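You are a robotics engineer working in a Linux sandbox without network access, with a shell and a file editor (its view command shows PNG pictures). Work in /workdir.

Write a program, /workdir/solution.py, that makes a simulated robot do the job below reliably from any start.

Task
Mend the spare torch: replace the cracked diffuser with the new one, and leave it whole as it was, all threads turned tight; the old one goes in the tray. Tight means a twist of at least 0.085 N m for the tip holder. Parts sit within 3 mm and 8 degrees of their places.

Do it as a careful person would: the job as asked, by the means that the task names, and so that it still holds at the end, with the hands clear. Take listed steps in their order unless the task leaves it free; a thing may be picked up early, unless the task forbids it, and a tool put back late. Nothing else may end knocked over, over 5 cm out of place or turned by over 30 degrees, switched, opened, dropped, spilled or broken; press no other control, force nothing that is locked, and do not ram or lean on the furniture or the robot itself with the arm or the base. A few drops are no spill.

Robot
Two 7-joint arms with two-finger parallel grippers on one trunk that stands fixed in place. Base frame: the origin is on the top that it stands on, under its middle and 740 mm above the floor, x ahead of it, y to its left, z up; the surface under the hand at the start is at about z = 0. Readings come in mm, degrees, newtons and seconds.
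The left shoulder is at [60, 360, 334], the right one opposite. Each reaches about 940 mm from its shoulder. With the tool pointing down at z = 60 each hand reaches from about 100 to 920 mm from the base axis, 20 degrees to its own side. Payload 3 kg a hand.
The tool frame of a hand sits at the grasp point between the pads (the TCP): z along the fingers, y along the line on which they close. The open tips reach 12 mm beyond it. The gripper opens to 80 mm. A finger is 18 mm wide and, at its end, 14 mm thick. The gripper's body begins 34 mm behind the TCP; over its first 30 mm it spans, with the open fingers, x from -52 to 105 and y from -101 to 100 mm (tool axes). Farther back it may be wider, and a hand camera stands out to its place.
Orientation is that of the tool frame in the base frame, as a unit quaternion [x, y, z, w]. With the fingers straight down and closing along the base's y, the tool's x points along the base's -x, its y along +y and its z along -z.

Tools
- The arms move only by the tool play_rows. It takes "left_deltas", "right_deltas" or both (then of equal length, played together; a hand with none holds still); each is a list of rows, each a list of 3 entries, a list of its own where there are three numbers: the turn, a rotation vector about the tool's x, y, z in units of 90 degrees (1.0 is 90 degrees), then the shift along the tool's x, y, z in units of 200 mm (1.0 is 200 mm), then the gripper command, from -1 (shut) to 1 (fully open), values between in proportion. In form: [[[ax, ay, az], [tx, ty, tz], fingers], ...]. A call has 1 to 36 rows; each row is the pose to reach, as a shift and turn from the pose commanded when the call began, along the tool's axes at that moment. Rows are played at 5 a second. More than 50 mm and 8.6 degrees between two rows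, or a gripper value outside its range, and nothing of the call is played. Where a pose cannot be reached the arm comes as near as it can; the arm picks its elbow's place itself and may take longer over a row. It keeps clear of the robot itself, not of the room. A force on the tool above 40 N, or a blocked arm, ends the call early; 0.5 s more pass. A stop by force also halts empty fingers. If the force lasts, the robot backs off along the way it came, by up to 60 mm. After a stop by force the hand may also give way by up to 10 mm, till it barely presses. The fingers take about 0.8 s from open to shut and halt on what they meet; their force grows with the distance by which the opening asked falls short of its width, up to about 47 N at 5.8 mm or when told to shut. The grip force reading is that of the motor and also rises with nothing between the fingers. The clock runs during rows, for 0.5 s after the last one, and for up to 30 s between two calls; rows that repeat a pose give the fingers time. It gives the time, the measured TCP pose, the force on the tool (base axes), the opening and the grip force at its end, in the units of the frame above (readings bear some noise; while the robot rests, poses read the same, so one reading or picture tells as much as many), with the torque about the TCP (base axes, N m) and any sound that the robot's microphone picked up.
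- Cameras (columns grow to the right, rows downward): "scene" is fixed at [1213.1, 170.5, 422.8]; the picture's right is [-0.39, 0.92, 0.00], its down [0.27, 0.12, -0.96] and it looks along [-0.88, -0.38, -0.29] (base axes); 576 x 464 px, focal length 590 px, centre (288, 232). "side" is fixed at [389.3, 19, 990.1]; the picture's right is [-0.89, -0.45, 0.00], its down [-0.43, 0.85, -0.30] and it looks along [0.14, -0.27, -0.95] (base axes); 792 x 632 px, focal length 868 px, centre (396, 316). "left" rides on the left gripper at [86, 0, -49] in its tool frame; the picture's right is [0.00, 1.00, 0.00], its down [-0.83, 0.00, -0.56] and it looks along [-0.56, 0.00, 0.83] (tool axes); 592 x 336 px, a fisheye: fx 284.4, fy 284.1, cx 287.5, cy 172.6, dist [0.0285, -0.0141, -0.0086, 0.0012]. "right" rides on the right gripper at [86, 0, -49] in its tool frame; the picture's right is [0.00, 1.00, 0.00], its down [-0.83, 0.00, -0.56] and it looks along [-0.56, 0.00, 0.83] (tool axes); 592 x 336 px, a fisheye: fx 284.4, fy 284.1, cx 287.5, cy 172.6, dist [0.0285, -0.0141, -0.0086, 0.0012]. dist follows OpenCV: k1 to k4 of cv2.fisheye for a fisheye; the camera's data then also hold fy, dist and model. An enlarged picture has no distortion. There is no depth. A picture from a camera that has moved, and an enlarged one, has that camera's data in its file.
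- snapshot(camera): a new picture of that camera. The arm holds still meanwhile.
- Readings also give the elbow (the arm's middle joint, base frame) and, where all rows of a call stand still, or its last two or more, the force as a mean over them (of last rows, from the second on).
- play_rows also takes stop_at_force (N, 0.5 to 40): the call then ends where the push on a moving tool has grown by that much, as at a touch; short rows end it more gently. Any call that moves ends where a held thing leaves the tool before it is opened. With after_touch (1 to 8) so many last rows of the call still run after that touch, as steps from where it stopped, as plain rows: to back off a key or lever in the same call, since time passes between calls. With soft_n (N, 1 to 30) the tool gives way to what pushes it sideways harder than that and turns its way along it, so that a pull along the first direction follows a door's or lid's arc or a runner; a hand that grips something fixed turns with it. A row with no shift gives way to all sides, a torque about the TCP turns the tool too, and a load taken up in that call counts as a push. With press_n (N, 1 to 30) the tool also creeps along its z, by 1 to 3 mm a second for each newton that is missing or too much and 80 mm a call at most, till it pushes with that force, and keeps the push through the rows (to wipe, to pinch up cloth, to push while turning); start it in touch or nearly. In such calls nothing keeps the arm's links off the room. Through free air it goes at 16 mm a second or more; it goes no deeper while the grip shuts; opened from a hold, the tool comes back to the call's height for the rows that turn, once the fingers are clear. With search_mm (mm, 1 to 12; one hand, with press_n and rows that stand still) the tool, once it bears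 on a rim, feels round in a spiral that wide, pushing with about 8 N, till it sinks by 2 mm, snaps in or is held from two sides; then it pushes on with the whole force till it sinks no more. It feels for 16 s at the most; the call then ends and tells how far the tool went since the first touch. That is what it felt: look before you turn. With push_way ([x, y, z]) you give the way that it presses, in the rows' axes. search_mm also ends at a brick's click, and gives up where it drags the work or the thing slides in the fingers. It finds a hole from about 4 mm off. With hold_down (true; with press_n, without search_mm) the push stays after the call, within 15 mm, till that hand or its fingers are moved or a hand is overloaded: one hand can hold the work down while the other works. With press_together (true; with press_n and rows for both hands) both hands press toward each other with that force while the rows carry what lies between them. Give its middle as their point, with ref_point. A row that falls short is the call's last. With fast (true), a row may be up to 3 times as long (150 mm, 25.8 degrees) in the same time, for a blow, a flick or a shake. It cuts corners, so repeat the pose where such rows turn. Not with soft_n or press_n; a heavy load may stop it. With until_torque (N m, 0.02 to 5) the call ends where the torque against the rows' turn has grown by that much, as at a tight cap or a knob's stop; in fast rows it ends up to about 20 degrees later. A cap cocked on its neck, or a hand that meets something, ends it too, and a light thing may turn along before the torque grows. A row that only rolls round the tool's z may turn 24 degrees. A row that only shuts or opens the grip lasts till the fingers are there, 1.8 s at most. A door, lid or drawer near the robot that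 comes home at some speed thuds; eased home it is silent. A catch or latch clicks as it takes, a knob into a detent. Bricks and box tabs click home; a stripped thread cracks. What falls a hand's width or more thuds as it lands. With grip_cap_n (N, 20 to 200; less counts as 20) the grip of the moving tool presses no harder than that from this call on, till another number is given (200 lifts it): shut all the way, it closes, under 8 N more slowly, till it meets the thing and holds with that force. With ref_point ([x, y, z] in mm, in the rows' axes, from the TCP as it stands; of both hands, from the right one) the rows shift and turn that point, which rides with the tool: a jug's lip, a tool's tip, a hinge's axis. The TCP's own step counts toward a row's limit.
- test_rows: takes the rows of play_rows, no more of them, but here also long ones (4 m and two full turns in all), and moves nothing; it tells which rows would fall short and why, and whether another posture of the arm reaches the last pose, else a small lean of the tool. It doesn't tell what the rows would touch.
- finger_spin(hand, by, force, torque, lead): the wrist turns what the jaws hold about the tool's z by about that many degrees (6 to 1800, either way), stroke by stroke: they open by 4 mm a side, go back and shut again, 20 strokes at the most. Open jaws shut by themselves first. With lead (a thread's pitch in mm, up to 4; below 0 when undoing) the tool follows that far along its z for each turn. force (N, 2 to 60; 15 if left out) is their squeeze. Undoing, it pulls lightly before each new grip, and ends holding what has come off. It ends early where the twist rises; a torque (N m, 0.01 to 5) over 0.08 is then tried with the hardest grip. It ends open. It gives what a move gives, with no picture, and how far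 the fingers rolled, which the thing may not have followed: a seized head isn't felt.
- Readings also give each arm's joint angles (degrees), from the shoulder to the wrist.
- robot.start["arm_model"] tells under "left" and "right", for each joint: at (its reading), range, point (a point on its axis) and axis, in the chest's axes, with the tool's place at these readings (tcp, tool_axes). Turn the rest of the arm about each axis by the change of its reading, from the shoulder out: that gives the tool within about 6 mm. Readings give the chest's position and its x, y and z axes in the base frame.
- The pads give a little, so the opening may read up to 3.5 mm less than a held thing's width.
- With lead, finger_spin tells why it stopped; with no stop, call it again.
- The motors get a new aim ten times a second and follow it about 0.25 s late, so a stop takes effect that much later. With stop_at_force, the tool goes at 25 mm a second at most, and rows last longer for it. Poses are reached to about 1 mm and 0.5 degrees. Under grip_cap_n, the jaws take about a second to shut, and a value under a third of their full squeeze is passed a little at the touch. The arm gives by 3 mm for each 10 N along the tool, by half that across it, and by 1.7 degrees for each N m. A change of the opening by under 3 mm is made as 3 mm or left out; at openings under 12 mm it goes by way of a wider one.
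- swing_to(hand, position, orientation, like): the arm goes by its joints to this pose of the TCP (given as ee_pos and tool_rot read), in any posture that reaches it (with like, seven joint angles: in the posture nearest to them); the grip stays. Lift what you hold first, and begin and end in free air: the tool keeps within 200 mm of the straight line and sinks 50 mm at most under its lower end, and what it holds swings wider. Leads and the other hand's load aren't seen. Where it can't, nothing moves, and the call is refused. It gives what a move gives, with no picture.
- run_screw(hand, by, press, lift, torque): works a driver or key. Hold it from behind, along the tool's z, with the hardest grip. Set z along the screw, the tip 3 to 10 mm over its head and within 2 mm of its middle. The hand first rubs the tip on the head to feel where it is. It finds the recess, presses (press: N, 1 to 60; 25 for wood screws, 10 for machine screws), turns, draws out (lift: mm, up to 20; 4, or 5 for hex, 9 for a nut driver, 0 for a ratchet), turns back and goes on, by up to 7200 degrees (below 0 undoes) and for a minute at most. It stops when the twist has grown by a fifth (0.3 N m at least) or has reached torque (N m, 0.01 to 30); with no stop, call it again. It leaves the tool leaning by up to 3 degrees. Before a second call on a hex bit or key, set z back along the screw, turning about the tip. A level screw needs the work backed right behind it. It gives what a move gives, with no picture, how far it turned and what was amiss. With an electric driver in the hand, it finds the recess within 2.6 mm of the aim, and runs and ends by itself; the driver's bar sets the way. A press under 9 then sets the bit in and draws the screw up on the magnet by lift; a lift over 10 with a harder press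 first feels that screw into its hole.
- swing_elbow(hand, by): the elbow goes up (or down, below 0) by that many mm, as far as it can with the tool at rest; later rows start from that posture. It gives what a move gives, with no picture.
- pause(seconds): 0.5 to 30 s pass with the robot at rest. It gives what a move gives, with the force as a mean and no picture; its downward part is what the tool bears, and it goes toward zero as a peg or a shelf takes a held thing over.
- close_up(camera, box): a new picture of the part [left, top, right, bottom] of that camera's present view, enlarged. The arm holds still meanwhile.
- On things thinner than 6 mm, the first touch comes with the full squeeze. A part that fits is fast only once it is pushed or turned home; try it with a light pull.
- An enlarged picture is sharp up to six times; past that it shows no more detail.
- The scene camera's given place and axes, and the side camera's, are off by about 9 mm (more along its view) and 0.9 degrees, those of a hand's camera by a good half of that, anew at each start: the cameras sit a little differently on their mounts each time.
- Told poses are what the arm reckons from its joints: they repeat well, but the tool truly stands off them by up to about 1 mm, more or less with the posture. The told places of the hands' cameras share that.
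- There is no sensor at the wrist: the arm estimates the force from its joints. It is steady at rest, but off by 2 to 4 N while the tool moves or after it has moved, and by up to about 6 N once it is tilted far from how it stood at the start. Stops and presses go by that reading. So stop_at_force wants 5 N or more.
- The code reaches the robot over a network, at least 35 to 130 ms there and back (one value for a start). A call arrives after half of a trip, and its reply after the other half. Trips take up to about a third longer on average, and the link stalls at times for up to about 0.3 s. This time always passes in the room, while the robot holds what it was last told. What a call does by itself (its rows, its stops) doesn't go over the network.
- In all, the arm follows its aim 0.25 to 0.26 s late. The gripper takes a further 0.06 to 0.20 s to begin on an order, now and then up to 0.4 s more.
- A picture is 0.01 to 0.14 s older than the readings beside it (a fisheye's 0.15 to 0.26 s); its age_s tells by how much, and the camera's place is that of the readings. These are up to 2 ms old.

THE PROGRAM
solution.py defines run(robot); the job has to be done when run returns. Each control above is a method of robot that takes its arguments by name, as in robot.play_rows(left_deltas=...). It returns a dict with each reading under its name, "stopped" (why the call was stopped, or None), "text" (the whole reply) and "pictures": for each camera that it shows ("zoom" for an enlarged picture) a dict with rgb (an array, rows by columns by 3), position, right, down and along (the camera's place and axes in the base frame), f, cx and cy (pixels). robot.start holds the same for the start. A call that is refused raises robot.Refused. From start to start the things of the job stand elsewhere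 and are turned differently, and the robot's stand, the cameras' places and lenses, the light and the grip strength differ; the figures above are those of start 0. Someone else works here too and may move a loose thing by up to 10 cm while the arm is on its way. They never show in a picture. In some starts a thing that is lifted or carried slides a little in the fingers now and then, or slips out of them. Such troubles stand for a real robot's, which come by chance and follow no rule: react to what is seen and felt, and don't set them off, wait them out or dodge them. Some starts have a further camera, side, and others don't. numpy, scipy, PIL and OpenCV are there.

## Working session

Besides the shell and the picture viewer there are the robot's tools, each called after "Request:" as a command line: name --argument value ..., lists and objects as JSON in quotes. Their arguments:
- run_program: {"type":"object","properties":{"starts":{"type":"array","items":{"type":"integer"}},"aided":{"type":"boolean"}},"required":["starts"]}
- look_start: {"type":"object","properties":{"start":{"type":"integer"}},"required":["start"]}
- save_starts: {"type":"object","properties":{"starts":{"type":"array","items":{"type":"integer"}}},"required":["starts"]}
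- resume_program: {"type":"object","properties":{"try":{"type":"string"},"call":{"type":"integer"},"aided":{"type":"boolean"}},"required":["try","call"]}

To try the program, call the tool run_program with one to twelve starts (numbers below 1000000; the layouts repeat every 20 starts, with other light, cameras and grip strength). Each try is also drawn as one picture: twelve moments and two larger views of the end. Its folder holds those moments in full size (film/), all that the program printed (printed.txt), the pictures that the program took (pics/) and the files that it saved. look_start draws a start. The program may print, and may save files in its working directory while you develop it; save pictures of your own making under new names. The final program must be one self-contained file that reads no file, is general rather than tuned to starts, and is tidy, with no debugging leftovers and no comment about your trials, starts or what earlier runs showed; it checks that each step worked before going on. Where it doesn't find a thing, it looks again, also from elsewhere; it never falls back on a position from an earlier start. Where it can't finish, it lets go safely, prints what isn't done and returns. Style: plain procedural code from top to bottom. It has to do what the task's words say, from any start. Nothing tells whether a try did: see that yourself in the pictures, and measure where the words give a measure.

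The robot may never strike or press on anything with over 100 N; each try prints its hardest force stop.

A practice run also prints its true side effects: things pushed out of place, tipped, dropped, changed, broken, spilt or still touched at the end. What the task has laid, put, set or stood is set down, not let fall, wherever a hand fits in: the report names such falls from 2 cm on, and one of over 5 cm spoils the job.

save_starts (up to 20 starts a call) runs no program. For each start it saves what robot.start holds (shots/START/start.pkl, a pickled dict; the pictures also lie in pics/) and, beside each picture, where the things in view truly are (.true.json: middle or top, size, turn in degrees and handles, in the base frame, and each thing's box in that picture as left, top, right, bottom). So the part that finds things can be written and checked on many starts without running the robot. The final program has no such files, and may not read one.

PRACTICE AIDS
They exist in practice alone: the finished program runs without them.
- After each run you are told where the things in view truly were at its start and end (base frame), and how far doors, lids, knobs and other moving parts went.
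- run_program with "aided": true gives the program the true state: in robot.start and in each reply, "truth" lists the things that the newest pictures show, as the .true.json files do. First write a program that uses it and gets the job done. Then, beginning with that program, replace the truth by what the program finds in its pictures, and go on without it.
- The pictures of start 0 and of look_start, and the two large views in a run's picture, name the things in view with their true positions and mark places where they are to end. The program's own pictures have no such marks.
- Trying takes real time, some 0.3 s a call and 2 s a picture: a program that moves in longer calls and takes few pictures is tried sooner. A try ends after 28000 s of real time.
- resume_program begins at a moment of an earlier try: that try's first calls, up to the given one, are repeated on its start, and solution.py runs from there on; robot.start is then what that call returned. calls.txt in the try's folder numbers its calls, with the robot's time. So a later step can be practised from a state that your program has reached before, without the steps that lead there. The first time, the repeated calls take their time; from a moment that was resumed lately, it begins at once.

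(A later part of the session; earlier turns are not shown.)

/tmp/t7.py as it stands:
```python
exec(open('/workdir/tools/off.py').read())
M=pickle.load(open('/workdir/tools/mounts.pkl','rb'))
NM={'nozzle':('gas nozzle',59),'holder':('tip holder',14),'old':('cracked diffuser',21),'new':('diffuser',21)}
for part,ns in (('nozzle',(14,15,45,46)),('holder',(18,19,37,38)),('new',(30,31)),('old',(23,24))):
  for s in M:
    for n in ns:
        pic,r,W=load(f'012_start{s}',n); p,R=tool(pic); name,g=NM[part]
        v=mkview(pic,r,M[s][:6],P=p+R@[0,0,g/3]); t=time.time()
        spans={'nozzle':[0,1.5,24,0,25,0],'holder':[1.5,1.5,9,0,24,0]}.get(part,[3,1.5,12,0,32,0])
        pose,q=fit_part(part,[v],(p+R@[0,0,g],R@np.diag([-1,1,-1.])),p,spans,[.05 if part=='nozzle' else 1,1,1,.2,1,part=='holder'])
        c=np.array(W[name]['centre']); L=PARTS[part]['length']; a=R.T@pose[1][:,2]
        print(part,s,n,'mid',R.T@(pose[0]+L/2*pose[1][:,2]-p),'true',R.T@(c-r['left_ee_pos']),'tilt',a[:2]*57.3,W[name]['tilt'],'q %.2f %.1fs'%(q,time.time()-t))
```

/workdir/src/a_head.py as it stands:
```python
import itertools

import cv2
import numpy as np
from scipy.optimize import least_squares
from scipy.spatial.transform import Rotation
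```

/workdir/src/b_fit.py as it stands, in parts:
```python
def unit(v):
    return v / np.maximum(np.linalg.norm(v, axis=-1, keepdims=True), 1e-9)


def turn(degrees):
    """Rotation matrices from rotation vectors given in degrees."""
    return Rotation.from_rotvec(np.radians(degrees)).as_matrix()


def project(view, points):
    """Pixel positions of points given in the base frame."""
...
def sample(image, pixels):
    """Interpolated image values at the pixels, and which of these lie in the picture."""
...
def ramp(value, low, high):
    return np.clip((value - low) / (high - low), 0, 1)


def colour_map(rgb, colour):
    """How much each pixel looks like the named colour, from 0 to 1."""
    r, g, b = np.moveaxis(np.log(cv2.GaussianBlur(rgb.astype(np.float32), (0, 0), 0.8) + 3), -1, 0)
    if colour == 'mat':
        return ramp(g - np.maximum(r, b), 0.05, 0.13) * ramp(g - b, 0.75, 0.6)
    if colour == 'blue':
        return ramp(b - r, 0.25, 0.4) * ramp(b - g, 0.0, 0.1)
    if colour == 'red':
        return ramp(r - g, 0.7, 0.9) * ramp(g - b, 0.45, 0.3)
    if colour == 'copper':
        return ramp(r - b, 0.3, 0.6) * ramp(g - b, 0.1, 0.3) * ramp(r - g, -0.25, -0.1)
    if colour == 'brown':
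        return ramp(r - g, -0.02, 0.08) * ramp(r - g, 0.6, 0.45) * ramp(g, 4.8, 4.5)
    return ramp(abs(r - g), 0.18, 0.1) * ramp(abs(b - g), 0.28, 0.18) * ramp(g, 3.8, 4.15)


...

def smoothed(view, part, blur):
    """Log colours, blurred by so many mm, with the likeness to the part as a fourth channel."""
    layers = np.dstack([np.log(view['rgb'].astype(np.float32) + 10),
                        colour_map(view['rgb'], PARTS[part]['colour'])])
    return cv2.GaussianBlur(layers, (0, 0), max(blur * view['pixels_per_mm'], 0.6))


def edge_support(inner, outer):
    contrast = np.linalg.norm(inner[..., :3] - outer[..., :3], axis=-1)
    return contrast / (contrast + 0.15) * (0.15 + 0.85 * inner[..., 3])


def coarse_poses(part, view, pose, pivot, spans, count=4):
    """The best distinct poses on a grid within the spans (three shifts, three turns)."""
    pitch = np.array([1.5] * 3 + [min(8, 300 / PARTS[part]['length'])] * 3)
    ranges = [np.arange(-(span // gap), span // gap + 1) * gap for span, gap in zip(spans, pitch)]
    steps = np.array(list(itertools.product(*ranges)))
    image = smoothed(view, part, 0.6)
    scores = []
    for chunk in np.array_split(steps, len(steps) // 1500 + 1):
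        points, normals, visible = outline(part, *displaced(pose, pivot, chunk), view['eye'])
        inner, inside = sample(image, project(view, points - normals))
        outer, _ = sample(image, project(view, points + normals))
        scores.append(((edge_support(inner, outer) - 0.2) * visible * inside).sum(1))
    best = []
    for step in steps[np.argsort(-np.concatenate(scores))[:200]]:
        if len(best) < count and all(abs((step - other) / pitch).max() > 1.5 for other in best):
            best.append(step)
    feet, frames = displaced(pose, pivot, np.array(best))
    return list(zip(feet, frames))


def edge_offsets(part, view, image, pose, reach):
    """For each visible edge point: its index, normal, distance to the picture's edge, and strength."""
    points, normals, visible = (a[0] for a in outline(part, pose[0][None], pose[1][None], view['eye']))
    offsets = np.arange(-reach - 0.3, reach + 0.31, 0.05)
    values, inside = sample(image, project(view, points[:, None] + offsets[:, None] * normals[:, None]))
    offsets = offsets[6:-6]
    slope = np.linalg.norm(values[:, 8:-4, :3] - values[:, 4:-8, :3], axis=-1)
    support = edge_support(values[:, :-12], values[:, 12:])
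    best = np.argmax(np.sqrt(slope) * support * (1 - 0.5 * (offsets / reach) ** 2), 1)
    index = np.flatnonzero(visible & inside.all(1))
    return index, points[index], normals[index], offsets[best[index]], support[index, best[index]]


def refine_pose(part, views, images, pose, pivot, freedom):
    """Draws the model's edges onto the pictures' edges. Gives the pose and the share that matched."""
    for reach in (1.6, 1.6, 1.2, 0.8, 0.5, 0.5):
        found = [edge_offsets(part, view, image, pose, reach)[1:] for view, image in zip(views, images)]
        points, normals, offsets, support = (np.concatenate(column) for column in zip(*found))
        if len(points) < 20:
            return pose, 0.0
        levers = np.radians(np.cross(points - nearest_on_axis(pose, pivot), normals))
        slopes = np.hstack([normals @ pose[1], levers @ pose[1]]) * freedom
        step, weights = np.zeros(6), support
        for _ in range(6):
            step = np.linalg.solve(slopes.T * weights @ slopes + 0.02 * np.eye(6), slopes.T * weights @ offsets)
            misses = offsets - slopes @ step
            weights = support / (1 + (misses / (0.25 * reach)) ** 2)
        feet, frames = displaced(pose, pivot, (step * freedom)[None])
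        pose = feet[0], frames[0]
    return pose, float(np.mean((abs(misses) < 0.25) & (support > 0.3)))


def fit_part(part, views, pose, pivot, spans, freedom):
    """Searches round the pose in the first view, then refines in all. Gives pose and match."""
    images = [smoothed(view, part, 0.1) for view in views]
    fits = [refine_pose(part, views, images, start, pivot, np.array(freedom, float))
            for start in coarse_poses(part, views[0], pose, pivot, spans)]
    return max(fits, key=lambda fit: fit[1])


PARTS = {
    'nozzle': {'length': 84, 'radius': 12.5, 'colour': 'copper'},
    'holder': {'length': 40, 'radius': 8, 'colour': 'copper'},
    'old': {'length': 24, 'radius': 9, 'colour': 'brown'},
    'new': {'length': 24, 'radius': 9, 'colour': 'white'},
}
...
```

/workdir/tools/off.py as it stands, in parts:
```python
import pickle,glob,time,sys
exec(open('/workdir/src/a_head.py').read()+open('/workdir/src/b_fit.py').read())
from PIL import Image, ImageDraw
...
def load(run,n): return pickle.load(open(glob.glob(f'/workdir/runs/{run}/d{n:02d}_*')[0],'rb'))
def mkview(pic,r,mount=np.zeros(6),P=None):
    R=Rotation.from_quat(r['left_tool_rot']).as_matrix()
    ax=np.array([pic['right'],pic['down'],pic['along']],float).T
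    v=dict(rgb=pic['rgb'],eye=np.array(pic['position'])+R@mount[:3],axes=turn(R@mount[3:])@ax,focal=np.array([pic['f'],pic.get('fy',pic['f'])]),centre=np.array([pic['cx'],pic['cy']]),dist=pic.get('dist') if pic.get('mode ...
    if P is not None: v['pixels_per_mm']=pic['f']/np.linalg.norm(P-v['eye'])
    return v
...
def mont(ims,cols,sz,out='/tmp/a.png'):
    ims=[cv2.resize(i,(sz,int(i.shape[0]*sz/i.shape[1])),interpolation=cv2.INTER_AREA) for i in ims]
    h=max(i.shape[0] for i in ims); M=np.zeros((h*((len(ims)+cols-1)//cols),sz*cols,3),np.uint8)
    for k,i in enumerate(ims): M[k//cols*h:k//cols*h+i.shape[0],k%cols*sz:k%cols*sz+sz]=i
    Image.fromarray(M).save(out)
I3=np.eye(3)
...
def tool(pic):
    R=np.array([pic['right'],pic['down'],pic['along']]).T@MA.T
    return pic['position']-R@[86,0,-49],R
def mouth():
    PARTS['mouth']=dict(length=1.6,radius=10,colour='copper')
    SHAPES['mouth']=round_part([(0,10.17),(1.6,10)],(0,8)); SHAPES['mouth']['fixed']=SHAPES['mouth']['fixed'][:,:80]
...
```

View /tmp/a.png

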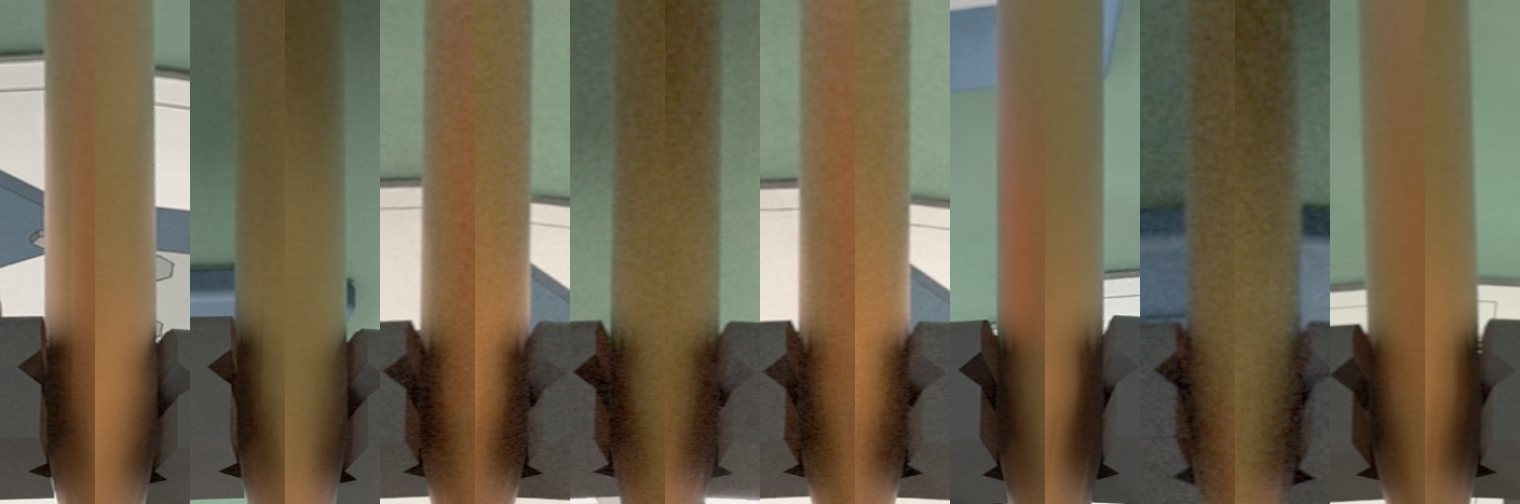

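```bash
cd /workdir && python - <<'E'
s=open('src/b_fit.py').read()
a=s.index('def smoothed('); b=s.index('def edge_support(')
s=s[:a]+'''def smoothed(view, part, blur):
    """Log colours, blurred by so many mm, with the nearness of the part's colour as a fourth channel."""
    scale = view['pixels_per_mm']
    likeness = cv2.GaussianBlur(colour_map(view['rgb'], PARTS[part]['colour']), (0, 0), 0.3 * scale)
    likeness = cv2.dilate(likeness, cv2.getStructuringElement(cv2.MORPH_ELLIPSE, (2 * int(scale) + 3,) * 2))
    layers = np.dstack([np.log(view['rgb'].astype(np.float32) + 20), likeness])
    return cv2.GaussianBlur(layers, (0, 0), max(blur * scale, 0.6))


'''+s[b:]
s=s.replace("""    values, inside = sample(image, project(view, points[:, None] + offsets[:, None] * normals[:, None]))
""","""    lines = points[:, None] + offsets[:, None] * normals[:, None]
    tangents = unit(np.cross(normals, view['eye'] - points))[:, None]
    values, inside = sample(image, project(view, np.array([lines + d * tangents for d in (-.5, -.25, 0, .25, .5)])))
    values, inside = values.mean(0), inside.all(0)
""").replace("best = np.argmax(np.sqrt(slope) * support * (1 - 0.5 * (offsets / reach) ** 2), 1)","best = np.argmax(slope * (0.15 + values[:, :-12, 3]) * (1 - 0.5 * (offsets / reach) ** 2), 1)")
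s=s.replace("(support > 0.3)","(support > 0.25)")
open('src/b_fit.py','w').write(s)
E
sed -i "s/,('new',(30,31)),('old',(23,24))//" /tmp/t7.py; python /tmp/t7.py
```

```text
nozzle 1 14 mid [-3.13 -0.82 28.36] true [ 0.17  0.16 16.  ] tilt [ 7.03 -1.27] 1 q 0.51 0.5s
nozzle 1 15 mid [ 0.19 -0.45 16.63] true [-0.03  0.01 16.8 ] tilt [ 0.34 -0.15] 1 q 0.94 0.5s
nozzle 1 45 mid [-2.61 -0.71 26.7 ] true [-0.8  -0.84 16.7 ] tilt [ 6.4  -0.63] 0 q 0.55 0.4s
nozzle 1 46 mid [-1.47 -0.6  23.92] true [-0.4  -0.43 17.5 ] tilt [ 4.88 -0.22] 0 q 0.52 0.4s
nozzle 2 14 mid [-5.7   0.55 38.14] true [-0.26  0.62 16.2 ] tilt [ 9.01 -0.83] 1 q 0.52 0.4s
nozzle 2 15 mid [-6.73  0.69 35.47] true [-0.06  0.02 16.3 ] tilt [11.1  -0.91] 1 q 0.63 0.4s
nozzle 2 45 mid [ 0.32  0.07 17.24] true [-0.03  0.42 17.  ] tilt [0.62 0.11] 0 q 0.96 0.4s
nozzle 2 46 mid [-5.33  0.74 36.59] true [ 0.53  0.17 16.9 ] tilt [ 8.79 -1.12] 0 q 0.58 0.4s
nozzle 4 14 mid [ 0.42 -0.67 31.88] true [ 0.3  0.7 31.8] tilt [-0.77  0.72] 1 q 0.98 0.5s
nozzle 4 15 mid [-9.7  -0.05 32.55] true [-4.9   0.17 31.82] tilt [17.54  0.34] 15 q 0.75 0.5s
nozzle 4 45 mid [-0.12 -0.42 17.81] true [-0.42  0.94 16.7 ] tilt [1.63 0.01] 0 q 0.93 0.5s
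nozzle 4 46 mid [-0.34 -0.5  19.33] true [-0.41  0.94 16.5 ] tilt [2.51 0.14] 0 q 0.75 0.5s
nozzle 5 14 mid [ 0.42  0.04 16.41] true [ 0.58 -0.   16.8 ] tilt [-0.05  0.19] 1 q 0.92 0.4s
nozzle 5 15 mid [ 0.24  0.03 16.7 ] true [ 0.48  0.08 17.6 ] tilt [-0.1   0.23] 1 q 0.92 0.4s
nozzle 5 45 mid [ 0.48 -0.45 36.62] true [ 1.09 -0.8  37.  ] tilt [-0.37  1.33] 1 q 0.99 0.4s
nozzle 5 46 mid [ 0.5  -0.47 36.6 ] true [ 0.42 -0.98 37.2 ] tilt [-0.4   1.32] 1 q 0.98 0.4s
nozzle 6 14 mid [ 0.41 -0.6  17.19] true [ 0.56 -0.14 17.  ] tilt [ 0.2  -0.09] 1 q 0.92 0.4s
nozzle 6 15 mid [ 0.31 -0.67 17.2 ] true [ 0.27 -0.36 17.4 ] tilt [ 0.25 -0.09] 1 q 0.92 0.4s
nozzle 6 45 mid [ 0.49 -0.62 16.63] true [ 0.43  0.03 16.6 ] tilt [-0.68 -0.04] 0 q 0.96 0.5s
nozzle 6 46 mid [ 0.45 -0.64 16.69] true [ 0.13  0.02 17.6 ] tilt [-0.84 -0.04] 0 q 0.93 0.4s
nozzle 7 14 mid [ 0.3  -0.09 16.2 ] true [ 0.22  0.4  16.9 ] tilt [-0.11  0.07] 1 q 0.94 0.4s
nozzle 7 15 mid [ 0.21 -0.09 16.65] true [ 0.34 -0.62 16.5 ] tilt [0.23 0.15] 1 q 0.92 0.4s
nozzle 7 45 mid [ 0.25  0.12 17.61] true [ 0.05 -0.27 17.1 ] tilt [ 0.69 -1.18] 1 q 0.91 0.4s
nozzle 7 46 mid [ 0.43  0.17 16.77] true [ 0.75  0.72 16.6 ] tilt [ 0.   -0.91] 1 q 0.94 0.4s
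holder 1 18 mid [-0.42 -0.59 -3.28] true [ 0.14  0.65 -5.99] tilt [9.33 0.93] 1 q 0.91 0.3s
holder 1 19 mid [-0.48 -0.52 -5.33] true [-0.11  0.29 -5.3 ] tilt [-0.31 -0.33] 1 q 0.98 0.3s
holder 1 37 mid [-2.73 -0.65 -4.08] true [-0.77 -0.51 -5.3 ] tilt [-2.59 -0.16] 0 q 0.98 0.3s
holder 1 38 mid [ 0.16 -0.36 -6.02] true [-1.28 -0.31 -5.5 ] tilt [-0.25 -0.05] 0 q 0.82 0.3s
holder 2 18 mid [-0.62  0.08 -2.37] true [-0.   -0.61 -6.  ] tilt [13.74  0.02] 1 q 0.84 0.3s
holder 2 19 mid [-0.92  0.02 -2.25] true [-0.12  0.5  -5.7 ] tilt [13.15 -0.13] 1 q 0.84 0.2s
holder 2 37 mid [-2.09  0.18 -2.91] true [-0.31  0.62 -6.1 ] tilt [13.42  0.52] 0 q 0.89 0.2s
holder 2 38 mid [-2.47  0.16 -5.74] true [-0.22  0.72 -6.3 ] tilt [-1.99  0.17] 0 q 0.97 0.2s
holder 4 18 mid [-0.52 -0.4  -4.13] true [-0.62 -0.1  -3.4 ] tilt [-3.4  -0.27] 0 q 0.80 0.2s
holder 4 19 mid [-0.35 -0.43 -3.9 ] true [ 0.39  0.11 -3.7 ] tilt [-1.22 -0.22] 0 q 0.88 0.3s
holder 4 37 mid [-0.04 -0.3  -5.57] true [ 1.19  0.47 -5.8 ] tilt [-1.36  0.21] 1 q 0.89 0.2s
holder 4 38 mid [ 0.87 -0.41 -4.27] true [ 1.1  -0.02 -3.6 ] tilt [-1.   -0.13] 0 q 0.93 0.3s
holder 5 18 mid [ 0.48  0.28 -3.16] true [-0.07  0.42 -1.8 ] tilt [-1.16  0.86] 0 q 0.92 0.3s
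holder 5 19 mid [0.3  0.12 0.09] true [0.3 0.6 0.9] tilt [-1.85  0.22] 1 q 0.95 0.2s
holder 5 37 mid [  5.09  -1.17 -14.22] true [  0.14  -0.02 110.9 ] tilt [22.64 -0.15] 0 q 0.13 0.3s
holder 5 38 mid [-0.47 -2.51  4.67] true [  80.65 -100.61  115.45] tilt [-19.23  -0.19] 0 q 0.12 0.2s
holder 6 18 mid [-0.66 -0.52 -4.39] true [ 0.11  0.56 -4.39] tilt [-1.54  0.38] 1 q 0.96 0.2s
holder 6 19 mid [ 0.32 -0.52 -4.85] true [-0.4  -0.71 -3.9 ] tilt [0.03 0.58] 1 q 0.99 0.2s
holder 6 37 mid [ 1.63 -0.61 -7.38] true [ 0.51 -0.3  -5.9 ] tilt [-0.56 -0.13] 0 q 0.94 0.2s
holder 6 38 mid [ 1.54 -0.6  -7.33] true [ 1.1  0.1 -6.3] tilt [-0.72 -0.05] 0 q 0.97 0.3s
holder 7 18 mid [0.35 0.06 0.33] true [-0.27 -0.17  1.5 ] tilt [0.39 0.16] 0 q 0.93 0.2s
holder 7 19 mid [ 0.33 -0.04  0.17] true [-0.6  -0.31  1.5 ] tilt [-1.61  0.12] 1 q 0.70 0.2s
holder 7 37 mid [-1.02  0.01 -2.81] true [-0.21 -0.28 -5.8 ] tilt [12.53 -0.4 ] 0 q 0.86 0.2s
holder 7 38 mid [-1.05 -0.01 -2.6 ] true [-0.29  0.1  -5.4 ] tilt [13.2  -0.49] 0 q 0.89 0.2s
```

```bash
cd /workdir && python - <<'E'
s=open('src/b_fit.py').read()
s=s.replace("spans, count=4):","spans, count=14):")
s=s.replace("""    best = []
    for step in steps[np.argsort(-np.concatenate(scores))[:200]]:
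        if len(best) < count and all(abs((step - other) / pitch).max() > 1.5 for other in best):
            best.append(step)
""","""    ranked = steps[np.argsort(-np.concatenate(scores))]
    best = [np.zeros(6)]
    while len(ranked) and len(best) < count:
        best.append(ranked[0])
        ranked = ranked[abs((ranked - ranked[0]) / pitch).max(1) > 2.5]
""")
s=s.replace("float(np.mean((abs(misses) < 0.25) & (support > 0.25)))","float(np.mean(ramp(abs(misses), 0.35, 0.05) * ramp(support, 0.1, 0.3)))")
open('src/b_fit.py','w').write(s)
E
python /tmp/t7.py | awk '{print}' | cut -c1-120
```

```text
nozzle 1 14 mid [ 0.36 -0.4  16.  ] true [ 0.17  0.16 16.  ] tilt [-0.03 -0.18] 1 q 0.87 0.8s
nozzle 1 15 mid [ 0.15 -0.46 16.6 ] true [-0.03  0.01 16.8 ] tilt [ 0.25 -0.16] 1 q 0.87 0.8s
nozzle 1 45 mid [-0.04 -0.46 16.92] true [-0.8  -0.84 16.7 ] tilt [0.34 0.27] 0 q 0.88 0.7s
nozzle 1 46 mid [-0.01 -0.45 16.89] true [-0.4  -0.43 17.5 ] tilt [0.3  0.26] 0 q 0.88 0.7s
nozzle 2 14 mid [-0.1  -0.03 16.44] true [-0.26  0.62 16.2 ] tilt [0.52 0.37] 1 q 0.89 0.8s
nozzle 2 15 mid [-0.15 -0.03 16.73] true [-0.06  0.02 16.3 ] tilt [0.83 0.41] 1 q 0.93 0.7s
nozzle 2 45 mid [ 0.28  0.08 16.86] true [-0.03  0.42 17.  ] tilt [0.1  0.13] 0 q 0.91 0.8s
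nozzle 2 46 mid [ 0.18  0.05 16.72] true [ 0.53  0.17 16.9 ] tilt [-0.25  0.11] 0 q 0.90 0.7s
nozzle 4 14 mid [ 0.45 -0.67 31.86] true [ 0.3  0.7 31.8] tilt [-0.74  0.72] 1 q 0.94 0.7s
nozzle 4 15 mid [-9.88 -0.05 32.62] true [-4.9   0.17 31.82] tilt [17.59  0.34] 15 q 0.62 0.7s
nozzle 4 45 mid [-0.31 -0.41 17.38] true [-0.42  0.94 16.7 ] tilt [0.94 0.02] 0 q 0.93 0.7s
nozzle 4 46 mid [-0.32 -0.49 17.5 ] true [-0.41  0.94 16.5 ] tilt [0.87 0.14] 0 q 0.87 0.7s
nozzle 5 14 mid [ 0.3   0.03 16.14] true [ 0.58 -0.   16.8 ] tilt [-0.48  0.17] 1 q 0.90 0.8s
nozzle 5 15 mid [ 0.46  0.03 16.55] true [ 0.48  0.08 17.6 ] tilt [0.11 0.21] 1 q 0.88 0.7s
nozzle 5 45 mid [ 0.52 -0.45 36.58] true [ 1.09 -0.8  37.  ] tilt [-0.32  1.34] 1 q 0.96 0.8s
nozzle 5 46 mid [ 0.5  -0.47 36.59] true [ 0.42 -0.98 37.2 ] tilt [-0.39  1.32] 1 q 0.93 0.8s
nozzle 6 14 mid [ 0.41 -0.6  17.19] true [ 0.56 -0.14 17.  ] tilt [ 0.2  -0.09] 1 q 0.81 0.7s
nozzle 6 15 mid [ 0.31 -0.67 17.2 ] true [ 0.27 -0.36 17.4 ] tilt [ 0.25 -0.09] 1 q 0.74 0.7s
nozzle 6 45 mid [ 0.27 -0.62 16.62] true [ 0.43  0.03 16.6 ] tilt [-0.41 -0.03] 0 q 0.88 0.7s
nozzle 6 46 mid [ 0.46 -0.63 16.63] true [ 0.13  0.02 17.6 ] tilt [-0.69 -0.03] 0 q 0.84 0.8s
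nozzle 7 14 mid [ 0.3  -0.09 16.2 ] true [ 0.22  0.4  16.9 ] tilt [-0.11  0.07] 1 q 0.89 0.7s
nozzle 7 15 mid [ 0.21 -0.09 16.65] true [ 0.34 -0.62 16.5 ] tilt [0.23 0.15] 1 q 0.83 0.7s
nozzle 7 45 mid [ 0.21  0.16 16.69] true [ 0.05 -0.27 17.1 ] tilt [-0.41 -1.03] 1 q 0.87 0.7s
nozzle 7 46 mid [ 0.25  0.17 16.47] true [ 0.75  0.72 16.6 ] tilt [-0.6 -0.9] 1 q 0.92 0.8s
holder 1 18 mid [-0.29 -0.55 -5.48] true [ 0.14  0.65 -5.99] tilt [-0.59 -0.46] 1 q 0.84 0.5s
holder 1 19 mid [-0.42 -0.52 -5.38] true [-0.11  0.29 -5.3 ] tilt [-0.3  -0.35] 1 q 0.88 0.5s
holder 1 37 mid [-2.81 -0.65 -4.04] true [-0.77 -0.51 -5.3 ] tilt [-2.67 -0.21] 0 q 0.85 0.4s
holder 1 38 mid [ 0.16 -0.36 -6.02] true [-1.28 -0.31 -5.5 ] tilt [-0.25 -0.05] 0 q 0.79 0.4s
holder 2 18 mid [-0.73  0.04 -5.62] true [-0.   -0.61 -6.  ] tilt [-2.49 -0.27] 1 q 0.83 0.4s
holder 2 19 mid [-0.99  0.01 -5.36] true [-0.12  0.5  -5.7 ] tilt [-1.9  -0.51] 1 q 0.88 0.6s
holder 2 37 mid [-1.92  0.21 -6.09] true [-0.31  0.62 -6.1 ] tilt [-1.55  0.25] 0 q 0.87 0.5s
holder 2 38 mid [-2.53  0.15 -5.7 ] true [-0.22  0.72 -6.3 ] tilt [-2.11  0.16] 0 q 0.89 0.4s
holder 4 18 mid [-0.59 -0.4  -4.18] true [-0.62 -0.1  -3.4 ] tilt [-3.97 -0.21] 0 q 0.80 0.4s
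holder 4 19 mid [-0.21 -0.43 -4.  ] true [ 0.39  0.11 -3.7 ] tilt [-1.11 -0.23] 0 q 0.85 0.4s
holder 4 37 mid [-0.28 -0.3  -5.41] true [ 1.19  0.47 -5.8 ] tilt [-1.61  0.19] 1 q 0.88 0.6s
holder 4 38 mid [ 0.83 -0.41 -4.25] true [ 1.1  -0.02 -3.6 ] tilt [-1.03 -0.1 ] 0 q 0.86 0.6s
holder 5 18 mid [ 0.48  0.28 -3.16] true [-0.07  0.42 -1.8 ] tilt [-1.16  0.86] 0 q 0.89 0.5s
holder 5 19 mid [0.33 0.13 0.08] true [0.3 0.6 0.9] tilt [-1.79  0.23] 1 q 0.93 0.6s
holder 5 37 mid [  1.57  -1.36 -11.89] true [  0.14  -0.02 110.9 ] tilt [-16.15  -0.27] 0 q 0.14 0.5s
holder 5 38 mid [-0.47 -2.51  4.67] true [  80.65 -100.61  115.45] tilt [-19.23  -0.19] 0 q 0.11 0.4s
holder 6 18 mid [-1.13 -0.52 -4.18] true [ 0.11  0.56 -4.39] tilt [-2.47  0.37] 1 q 0.83 0.4s
holder 6 19 mid [ 0.32 -0.52 -4.85] true [-0.4  -0.71 -3.9 ] tilt [0.03 0.58] 1 q 0.90 0.6s
holder 6 37 mid [ 1.63 -0.61 -7.38] true [ 0.51 -0.3  -5.9 ] tilt [-0.56 -0.13] 0 q 0.88 0.6s
holder 6 38 mid [ 1.54 -0.6  -7.34] true [ 1.1  0.1 -6.3] tilt [-0.66 -0.03] 0 q 0.87 0.6s
holder 7 18 mid [0.35 0.06 0.33] true [-0.27 -0.17  1.5 ] tilt [0.39 0.16] 0 q 0.90 0.6s
holder 7 19 mid [-3.14  0.04 -2.93] true [-0.6  -0.31  1.5 ] tilt [25.34 -0.59] 1 q 0.68 0.5s
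holder 7 37 mid [-0.9   0.01 -5.81] true [-0.21 -0.28 -5.8 ] tilt [-1.11 -0.11] 0 q 0.89 0.6s
holder 7 38 mid [-1.52  0.04 -5.4 ] true [-0.29  0.1  -5.4 ] tilt [-1.55 -0.17] 0 q 0.90 0.6s
```

```bash
cd /workdir && cat > src/c_map.py <<'E'
CELL = 2.0
GRID = np.stack(np.meshgrid(np.arange(100, 1000, CELL), np.arange(-550, 450, CELL), indexing='ij'), -1)


def top_view(view, colour, height):
    """A picture's likeness to a colour, laid onto the grid at that height."""
    points = np.dstack([GRID, np.full(GRID.shape[:2], height)])
    values, inside = sample(colour_map(view['rgb'], colour), project(view, points))
    return values * inside * (unit(points - view['eye']) @ view['axes'][:, 2] > 0.4)


def disc(radius):
    return cv2.getStructuringElement(cv2.MORPH_ELLIPSE, (2 * int(radius / CELL) + 1,) * 2)


def patches(likeness, bridge, smallest, largest):
    """Masks of the connected patches with an area (mm2) in the given range."""
    mask = cv2.morphologyEx((likeness > 0.5).astype(np.uint8), cv2.MORPH_CLOSE, disc(bridge))
    _, labels, stats, _ = cv2.connectedComponentsWithStats(mask)
    areas = stats[:, cv2.CC_STAT_AREA] * CELL ** 2
    return [labels == k for k in range(1, len(areas)) if smallest <= areas[k] <= largest]


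def mat_around(mask, mat):
    """The share of mat in a band round the patch."""
    mask = mask.astype(np.uint8)
    return mat[cv2.dilate(mask, disc(14)) > cv2.dilate(mask, disc(6))].mean()


def bounding_box(mask):
    """Middle, unit axes (the long one first) and sizes of the smallest rectangle round a patch."""
    middle, sizes, angle = cv2.minAreaRect(GRID[mask].astype(np.float32))
    axes = turn([0, 0, angle])[:2, :2].T
    order = np.argsort(sizes)[::-1]
    return np.array(middle), axes[order], np.array(sizes)[order]


def within(box, points, margin=0):
    middle, axes, sizes = box
    return (abs((points - middle) @ axes.T) <= sizes / 2 + margin).all(-1)


def find_box(view, colour, height, sizes):
    """The patch of that colour and size which lies on the mat, or None."""
    mat, found = top_view(view, 'mat', height), []
    for mask in patches(top_view(view, colour, height), 16, 0.5 * np.prod(sizes), 1.6 * np.prod(sizes)):
        box = bounding_box(mask)
        found.append((mat_around(mask, mat) - abs(np.log(box[2] / sizes)).sum(), box))
    score, box = max(found, key=lambda entry: entry[0], default=(0, None))
    return box if score > 0.1 else None


def find_torch(view):
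    """The blue plate's box and the place of the copper nozzle above it, or None."""
    plate = find_box(view, 'blue', PLATE_TOP, PLATE_SIZE)
    if plate is None:
        return None
    heights = SEATS['nozzle'] + np.linspace(0, PARTS['nozzle']['length'], 8)
    copper = np.mean([top_view(view, 'copper', height) for height in heights], 0)
    copper = cv2.GaussianBlur(copper, (0, 0), 8 / CELL) * within(plate, GRID, 5)
    return (plate, GRID.reshape(-1, 2)[copper.argmax()]) if copper.max() > 0.4 else None


def part_candidates(view, part, near):
    """Sight lines to patches that may be the part, each as its point on the table, likeliest first."""
    area = 2 * PARTS[part]['radius'] * PARTS[part]['length']
    mat, found = top_view(view, 'mat', 0), []
    for mask in patches(top_view(view, PARTS[part]['colour'], 0), 3, 0.2 * area, 3.5 * area):
        spot = GRID[mask].mean(0)
        found.append((np.linalg.norm(spot - near) + 400 * (1 - mat_around(mask, mat)), spot))
    return sorted(found, key=lambda entry: entry[0])


def map_table(views, plate, torch, loose):
    """The table's box, the free mat, and how high whatever else stands on the table may be."""
    free = (np.max([top_view(view, 'mat', 0) for view in views], 0) > 0.5).astype(np.uint8)
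    free = cv2.morphologyEx(cv2.morphologyEx(free, cv2.MORPH_OPEN, disc(4)), cv2.MORPH_CLOSE, disc(4))
    free = max(patches(free, 0, 0, np.inf), key=np.sum)
    table = bounding_box(free)
    paper = np.min([top_view(view, 'paper', 0) for view in views], 0) > 0.5
    paper = cv2.morphologyEx(paper.astype(np.uint8), cv2.MORPH_OPEN, disc(8)) > 0
    taken = ~free & (within(table, GRID, -12) | paper)
    for spot in loose:
        taken &= np.linalg.norm(GRID - spot, axis=-1) > 25
    heights = taken * (8 + 2 * CELL * cv2.distanceTransform((~free).astype(np.uint8), cv2.DIST_L2, 5))
    heights[within(plate, GRID, 8)] = np.minimum(heights, PLATE_TOP)[within(plate, GRID, 8)]
    along = unit(plate[0] - torch)
    heights[within((torch + 55 * along, plate[1], np.array([130, 46])), GRID)] = CLAMP_TOP
    return table, free, np.minimum(heights, 280)
E
python - <<'E'
s=open('/workdir/src/b_fit.py').read()
s=s.replace("    return ramp(abs(r - g), 0.18, 0.1) * ramp(abs(b - g), 0.28, 0.18) * ramp(g, 3.8, 4.15)\n","""    neutral = ramp(abs(r - g), 0.18, 0.1) * ramp(abs(b - g), 0.28, 0.18)
    return neutral * (ramp(g, 4.8, 5.0) if colour == 'paper' else ramp(g, 3.8, 4.15))
""")
s+="""SEATS = {'nozzle': 54, 'holder': 96, 'old': 72, 'new': 72}
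PLATE_SIZE, PLATE_TOP, CLAMP_TOP = np.array([150, 70]), 10, 40
TRAY_SIZE, TRAY_FLOOR, TRAY_TOP = np.array([110, 85]), 4, 24
"""
open('/workdir/src/b_fit.py','w').write(s)
E
sed -i "s#open('/workdir/src/b_fit.py').read())#open('/workdir/src/b_fit.py').read()+open('/workdir/src/c_map.py').read())#" tools/off.py
cat > /tmp/t9.py <<'E'
exec(open('/workdir/tools/off.py').read())
ims=[]
for s in range(1,11):
    t=time.time()
    vs=[]
    for n in (1,4,3):
        pic,r,W=load(f'012_start{s}',n); vs.append(mkview(pic,r))
    T=np.array(W['gas nozzle']['centre'][:2]); D=np.array(W['diffuser']['centre'][:2])
    plate,torch=find_torch(vs[0]); tray=find_box(vs[0],'red',16,TRAY_SIZE)
    c=part_candidates(vs[0],'new',torch)
    table,free,H=map_table(vs[:2],plate,torch,[D])
    print(s,torch-T,plate[0]-T,plate[2],tray[0]-T,tray[2],'D',D-T,[(int(a),(b+(vs[0]['eye'][:2]-b)*12/vs[0]['eye'][2]-D).round()) for a,b in c[:3]],table[0]-T,table[2],'%.1f'%(time.time()-t))
    im=np.dstack([np.clip(H*3,0,255),free*120,within(table,GRID)*60]).astype(np.uint8)
    ims.append(im[::-1,::-1])
mont(ims,4,400)
E
python /tmp/t9.py
```

```text
1 [-11.   2.] [43.98  6.11] [167.37  78.82] [220.  54.] [114.  92.] D [-133.    3.] [(143, array([-16.,  -1.])), (345, array([103., -29.])), (351, array([105.,  29.]))] [ 124. -124.] [898. 672.] 1.1
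2 [-3. -2.] [53.  6.] [164.  76.] [231.  51.] [116.  90.] D [-51.  65.] [(80, array([-2., -0.])), (301, array([ 32., -35.])), (321, array([ 31., -91.]))] [ 133. -125.] [880. 670.] 1.1
3 [9. 6.] [63. 10.] [160.  76.] [233.  57.] [112.  86.] D [  84. -188.] [(215, array([9., 9.])), (324, array([-92., 167.])), (327, array([-63., 141.]))] [ 145.05 -138.59] [863.23 683.96] 1.0
4 [1. 4.] [56.  8.] [166.  80.] [232.  53.] [114.  90.] D [ 10. -77.] [(276, array([3., 2.])), (353, array([-26.,  54.])), (368, array([162., 129.]))] [ 134. -126.] [878. 668.] 1.1
5 [-5.  8.] [49. 11.] [164.  78.] [223.  58.] [112.  88.] D [-31. 102.] [(99, array([-6.,  4.])), (366, array([ 10., -66.])), (380, array([396., -89.]))] [ 133. -122.] [880. 676.] 1.1
6 [-5.  8.] [47. 10.] [160.  76.] [215.  55.] [108.  86.] D [-33. 171.] [(162, array([-5., -1.])), (327, array([  11., -136.])), (337, array([  37., -206.]))] [ 134. -127.] [878. 666.] 1.2
7 [1. 2.] [58.  8.] [166.  76.] [236.  55.] [114.  90.] D [-60. -48.] [(85, array([1., 2.])), (327, array([45., 82.])), (331, array([45., 26.]))] [ 134.42 -122.18] [882.49 672.06] 1.2
8 [ 1. -4.] [54.99  0.48] [165.15  78.48] [230.  48.] [114.  88.] D [11. 75.] [(73, array([ 0., -5.])), (324, array([  -1., -126.])), (345, array([-27., -49.]))] [ 133.92 -153.61] [883.98 706.27] 1.2
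9 [-5.  4.] [48.  7.] [162.  74.] [220.  53.] [114.  86.] D [ -1. 149.] [(142, array([-4., -0.])), (315, array([ -21., -171.])), (326, array([ -21., -117.]))] [ 107. -139.] [832. 686.] 1.2
10 [1. 6.] [55.  7.] [160.  74.] [226.  52.] [114.  84.] D [-52.  95.] [(98, array([ 3., -1.])), (304, array([  38., -117.])), (325, array([ 37., -63.]))] [ 114. -141.] [818. 682.] 1.1
```

View /tmp/a.png

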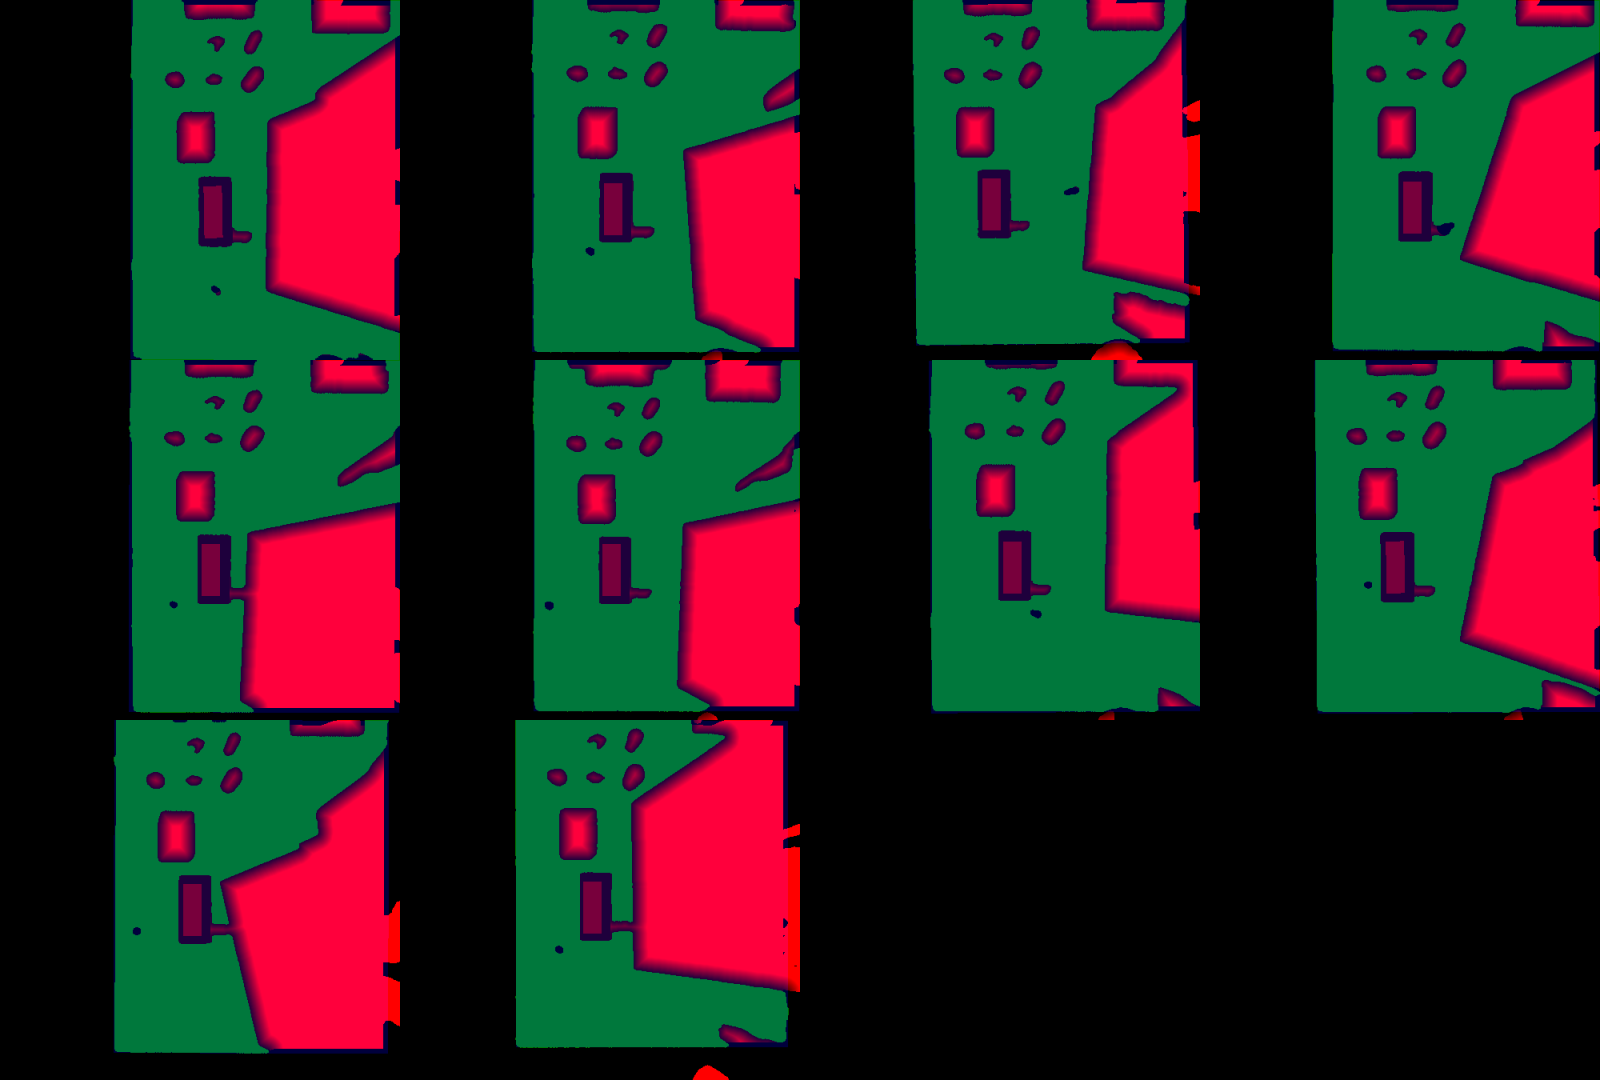

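```bash
cd /workdir && cat > /tmp/t10.py <<'E'
exec(open('/workdir/tools/off.py').read())
mouth()
for s in (1,2,4,9):
  run=f'013_start{s}'; obs=[]
  for n in range(1,13):
    pic,r,W=load(run,n); T=np.array(W['gas nozzle']['centre'][:2]+[136.4])
    v=mkview(pic,r,P=T)
    pose,q=fit_part('mouth',[v],(T,I3),T,[12,12,12,0,0,0],[1,1,1,1,1,0])
    p,R=tool(pic); obs.append((p,np.array(r['left_ee_pos']),R,R.T@(pose[0]+1.6*pose[1][:,2]-pic['position']),R.T@pose[1][:,2]))
  print(s); print(np.array([o[0]-o[1] for o in obs]).T)
  for k in (0,1):
   for sel in (range(12),(0,2,4,6,9,10),(0,1,2,4,6,8)):
    ob=[obs[i] for i in sel]
    pts=lambda x: np.array([o[k]+o[2]@([86,0,-49]+x[:3]+turn(x[3:6])@o[3]) for o in ob])
    axs=lambda x: np.array([o[2]@turn(x[3:6])@o[4] for o in ob])
    x=least_squares(lambda x: np.r_[(pts(x)-[*x[6:8],138]).ravel(),57.3*axs(x)[:,:2].ravel()],np.r_[np.zeros(6),T[:2]]).x
    print(k,x[:6],x[6:]-T[:2],np.sqrt(np.mean((pts(x)-[*x[6:8],138])**2,0)))
E
python /tmp/t10.py
```

```text
1
[[ 0.41  0.24  0.05  0.59  0.65  0.64  0.65  0.66  0.43  0.84  0.66  0.63]
 [ 0.48  0.34  0.57  0.4   0.52  0.72  0.97  0.75  0.64  0.61  0.51  0.42]
 [-0.54 -0.3   0.09 -0.06 -0.39 -0.25 -0.24  0.07 -0.22 -0.21 -0.4  -0.33]]
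0 [-4.1   7.12  3.06 -0.51  0.28 -0.05] [0.64 1.07] [0.1  0.15 0.2 ]
0 [-4.    7.    3.08 -0.57  0.25 -0.04] [0.59 1.09] [0.1  0.09 0.23]
0 [ -5.38 -17.01   3.08  -0.43   0.32 -17.03] [0.34 1.16] [0.08 0.1  0.24]
1 [-4.26  7.39  3.29 -0.49  0.28  0.  ] [0.19 0.43] [0.12 0.18 0.11]
1 [-4.28  7.39  3.37 -0.53  0.25  0.03] [0.19 0.3 ] [0.13 0.1  0.05]
1 [-3.96 -2.83  3.29 -0.45  0.32 -7.18] [0.13 0.48] [0.09 0.16 0.09]
2
[[ 0.01  0.1  -0.1  -0.15 -0.12  0.1   0.25  0.27 -0.03 -0.02  0.08 -0.12]
 [-0.73 -0.49 -0.4  -0.5  -0.61 -0.93 -0.53 -0.74 -0.59 -0.83 -0.55 -0.75]
 [-0.08 -0.09 -0.29 -0.08 -0.27 -0.27 -0.12 -0.22 -0.05 -0.14 -0.42  0.08]]
0 [ 0.52  0.63  3.95  0.25 -0.45 -0.13] [-0.32 -0.78] [0.15 0.17 0.22]
0 [ 0.59  0.59  3.97  0.25 -0.43 -0.12] [-0.36 -0.71] [0.2  0.06 0.19]
0 [ 0.5  -3.2   3.93  0.23 -0.47 -2.62] [-0.34 -0.78] [0.07 0.09 0.27]
1 [ 0.37  0.29  4.06  0.25 -0.42 -0.27] [-0.4 -0.2] [0.13 0.15 0.29]
1 [ 0.41  0.24  4.21  0.27 -0.45 -0.33] [-0.43 -0.23] [0.17 0.07 0.24]
1 [ 0.4  -2.36  4.03  0.22 -0.45 -2.  ] [-0.39 -0.24] [0.06 0.05 0.34]
4
[[-0.73 -0.62 -0.81 -0.75 -0.73 -0.69 -0.83 -0.95 -0.9  -0.78 -0.76 -0.92]
 [-0.08 -0.02  0.19  0.08  0.17 -0.01  0.05  0.06 -0.18 -0.05  0.05 -0.14]
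 [-0.16 -0.3  -0.32 -0.11 -0.21 -0.53 -0.8  -0.64 -0.47 -0.24 -0.14 -0.25]]
0 [-3.69 -1.49 -1.63  0.37  0.25  0.08] [-1.51 -0.24] [0.18 0.13 0.16]
0 [-3.7  -1.57 -1.69  0.37  0.3   0.02] [-1.49 -0.17] [0.22 0.05 0.17]
0 [-3.93  7.16 -1.68  0.4   0.23  6.03] [-1.51 -0.22] [0.09 0.13 0.15]
1 [-3.68 -1.64 -1.29  0.38  0.26 -0.02] [-0.74 -0.24] [0.17 0.14 0.23]
1 [-3.69 -1.71 -1.34  0.36  0.27 -0.05] [-0.72 -0.26] [0.22 0.05 0.23]
1 [-3.92  7.72 -1.3   0.4   0.23  6.45] [-0.76 -0.21] [0.09 0.03 0.25]
9
[[-0.43 -0.47 -0.67 -0.4  -0.24 -0.25 -0.26 -0.38 -0.57 -0.19 -0.15 -0.49]
 [-0.89 -0.62 -0.67 -0.65 -0.72 -0.61 -0.55 -0.61 -0.57 -0.59 -0.79 -0.49]
 [-0.47 -0.16 -0.09 -0.21 -0.22 -0.12 -0.15 -0.16 -0.17 -0.24 -0.44 -0.14]]
0 [-0.89 -0.14 -5.05 -0.43 -0.09  0.24] [-1.11 -0.6 ] [0.16 0.17 0.21]
0 [-0.82 -0.26 -5.13 -0.43 -0.08  0.21] [-1.16 -0.59] [0.21 0.06 0.22]
0 [-0.82 -0.74 -5.09 -0.43 -0.1  -0.14] [-1.14 -0.62] [0.08 0.06 0.24]
1 [-0.99 -0.03 -4.86 -0.4  -0.08  0.24] [-0.69  0.02] [0.16 0.11 0.16]
1 [-0.97  0.12 -4.83 -0.4  -0.09  0.35] [-0.77 -0.01] [0.2  0.03 0.14]
1 [-2.51 16.35 -4.87 -0.37 -0.14 11.33] [-0.71  0.11] [0.05 0.03 0.17]
```

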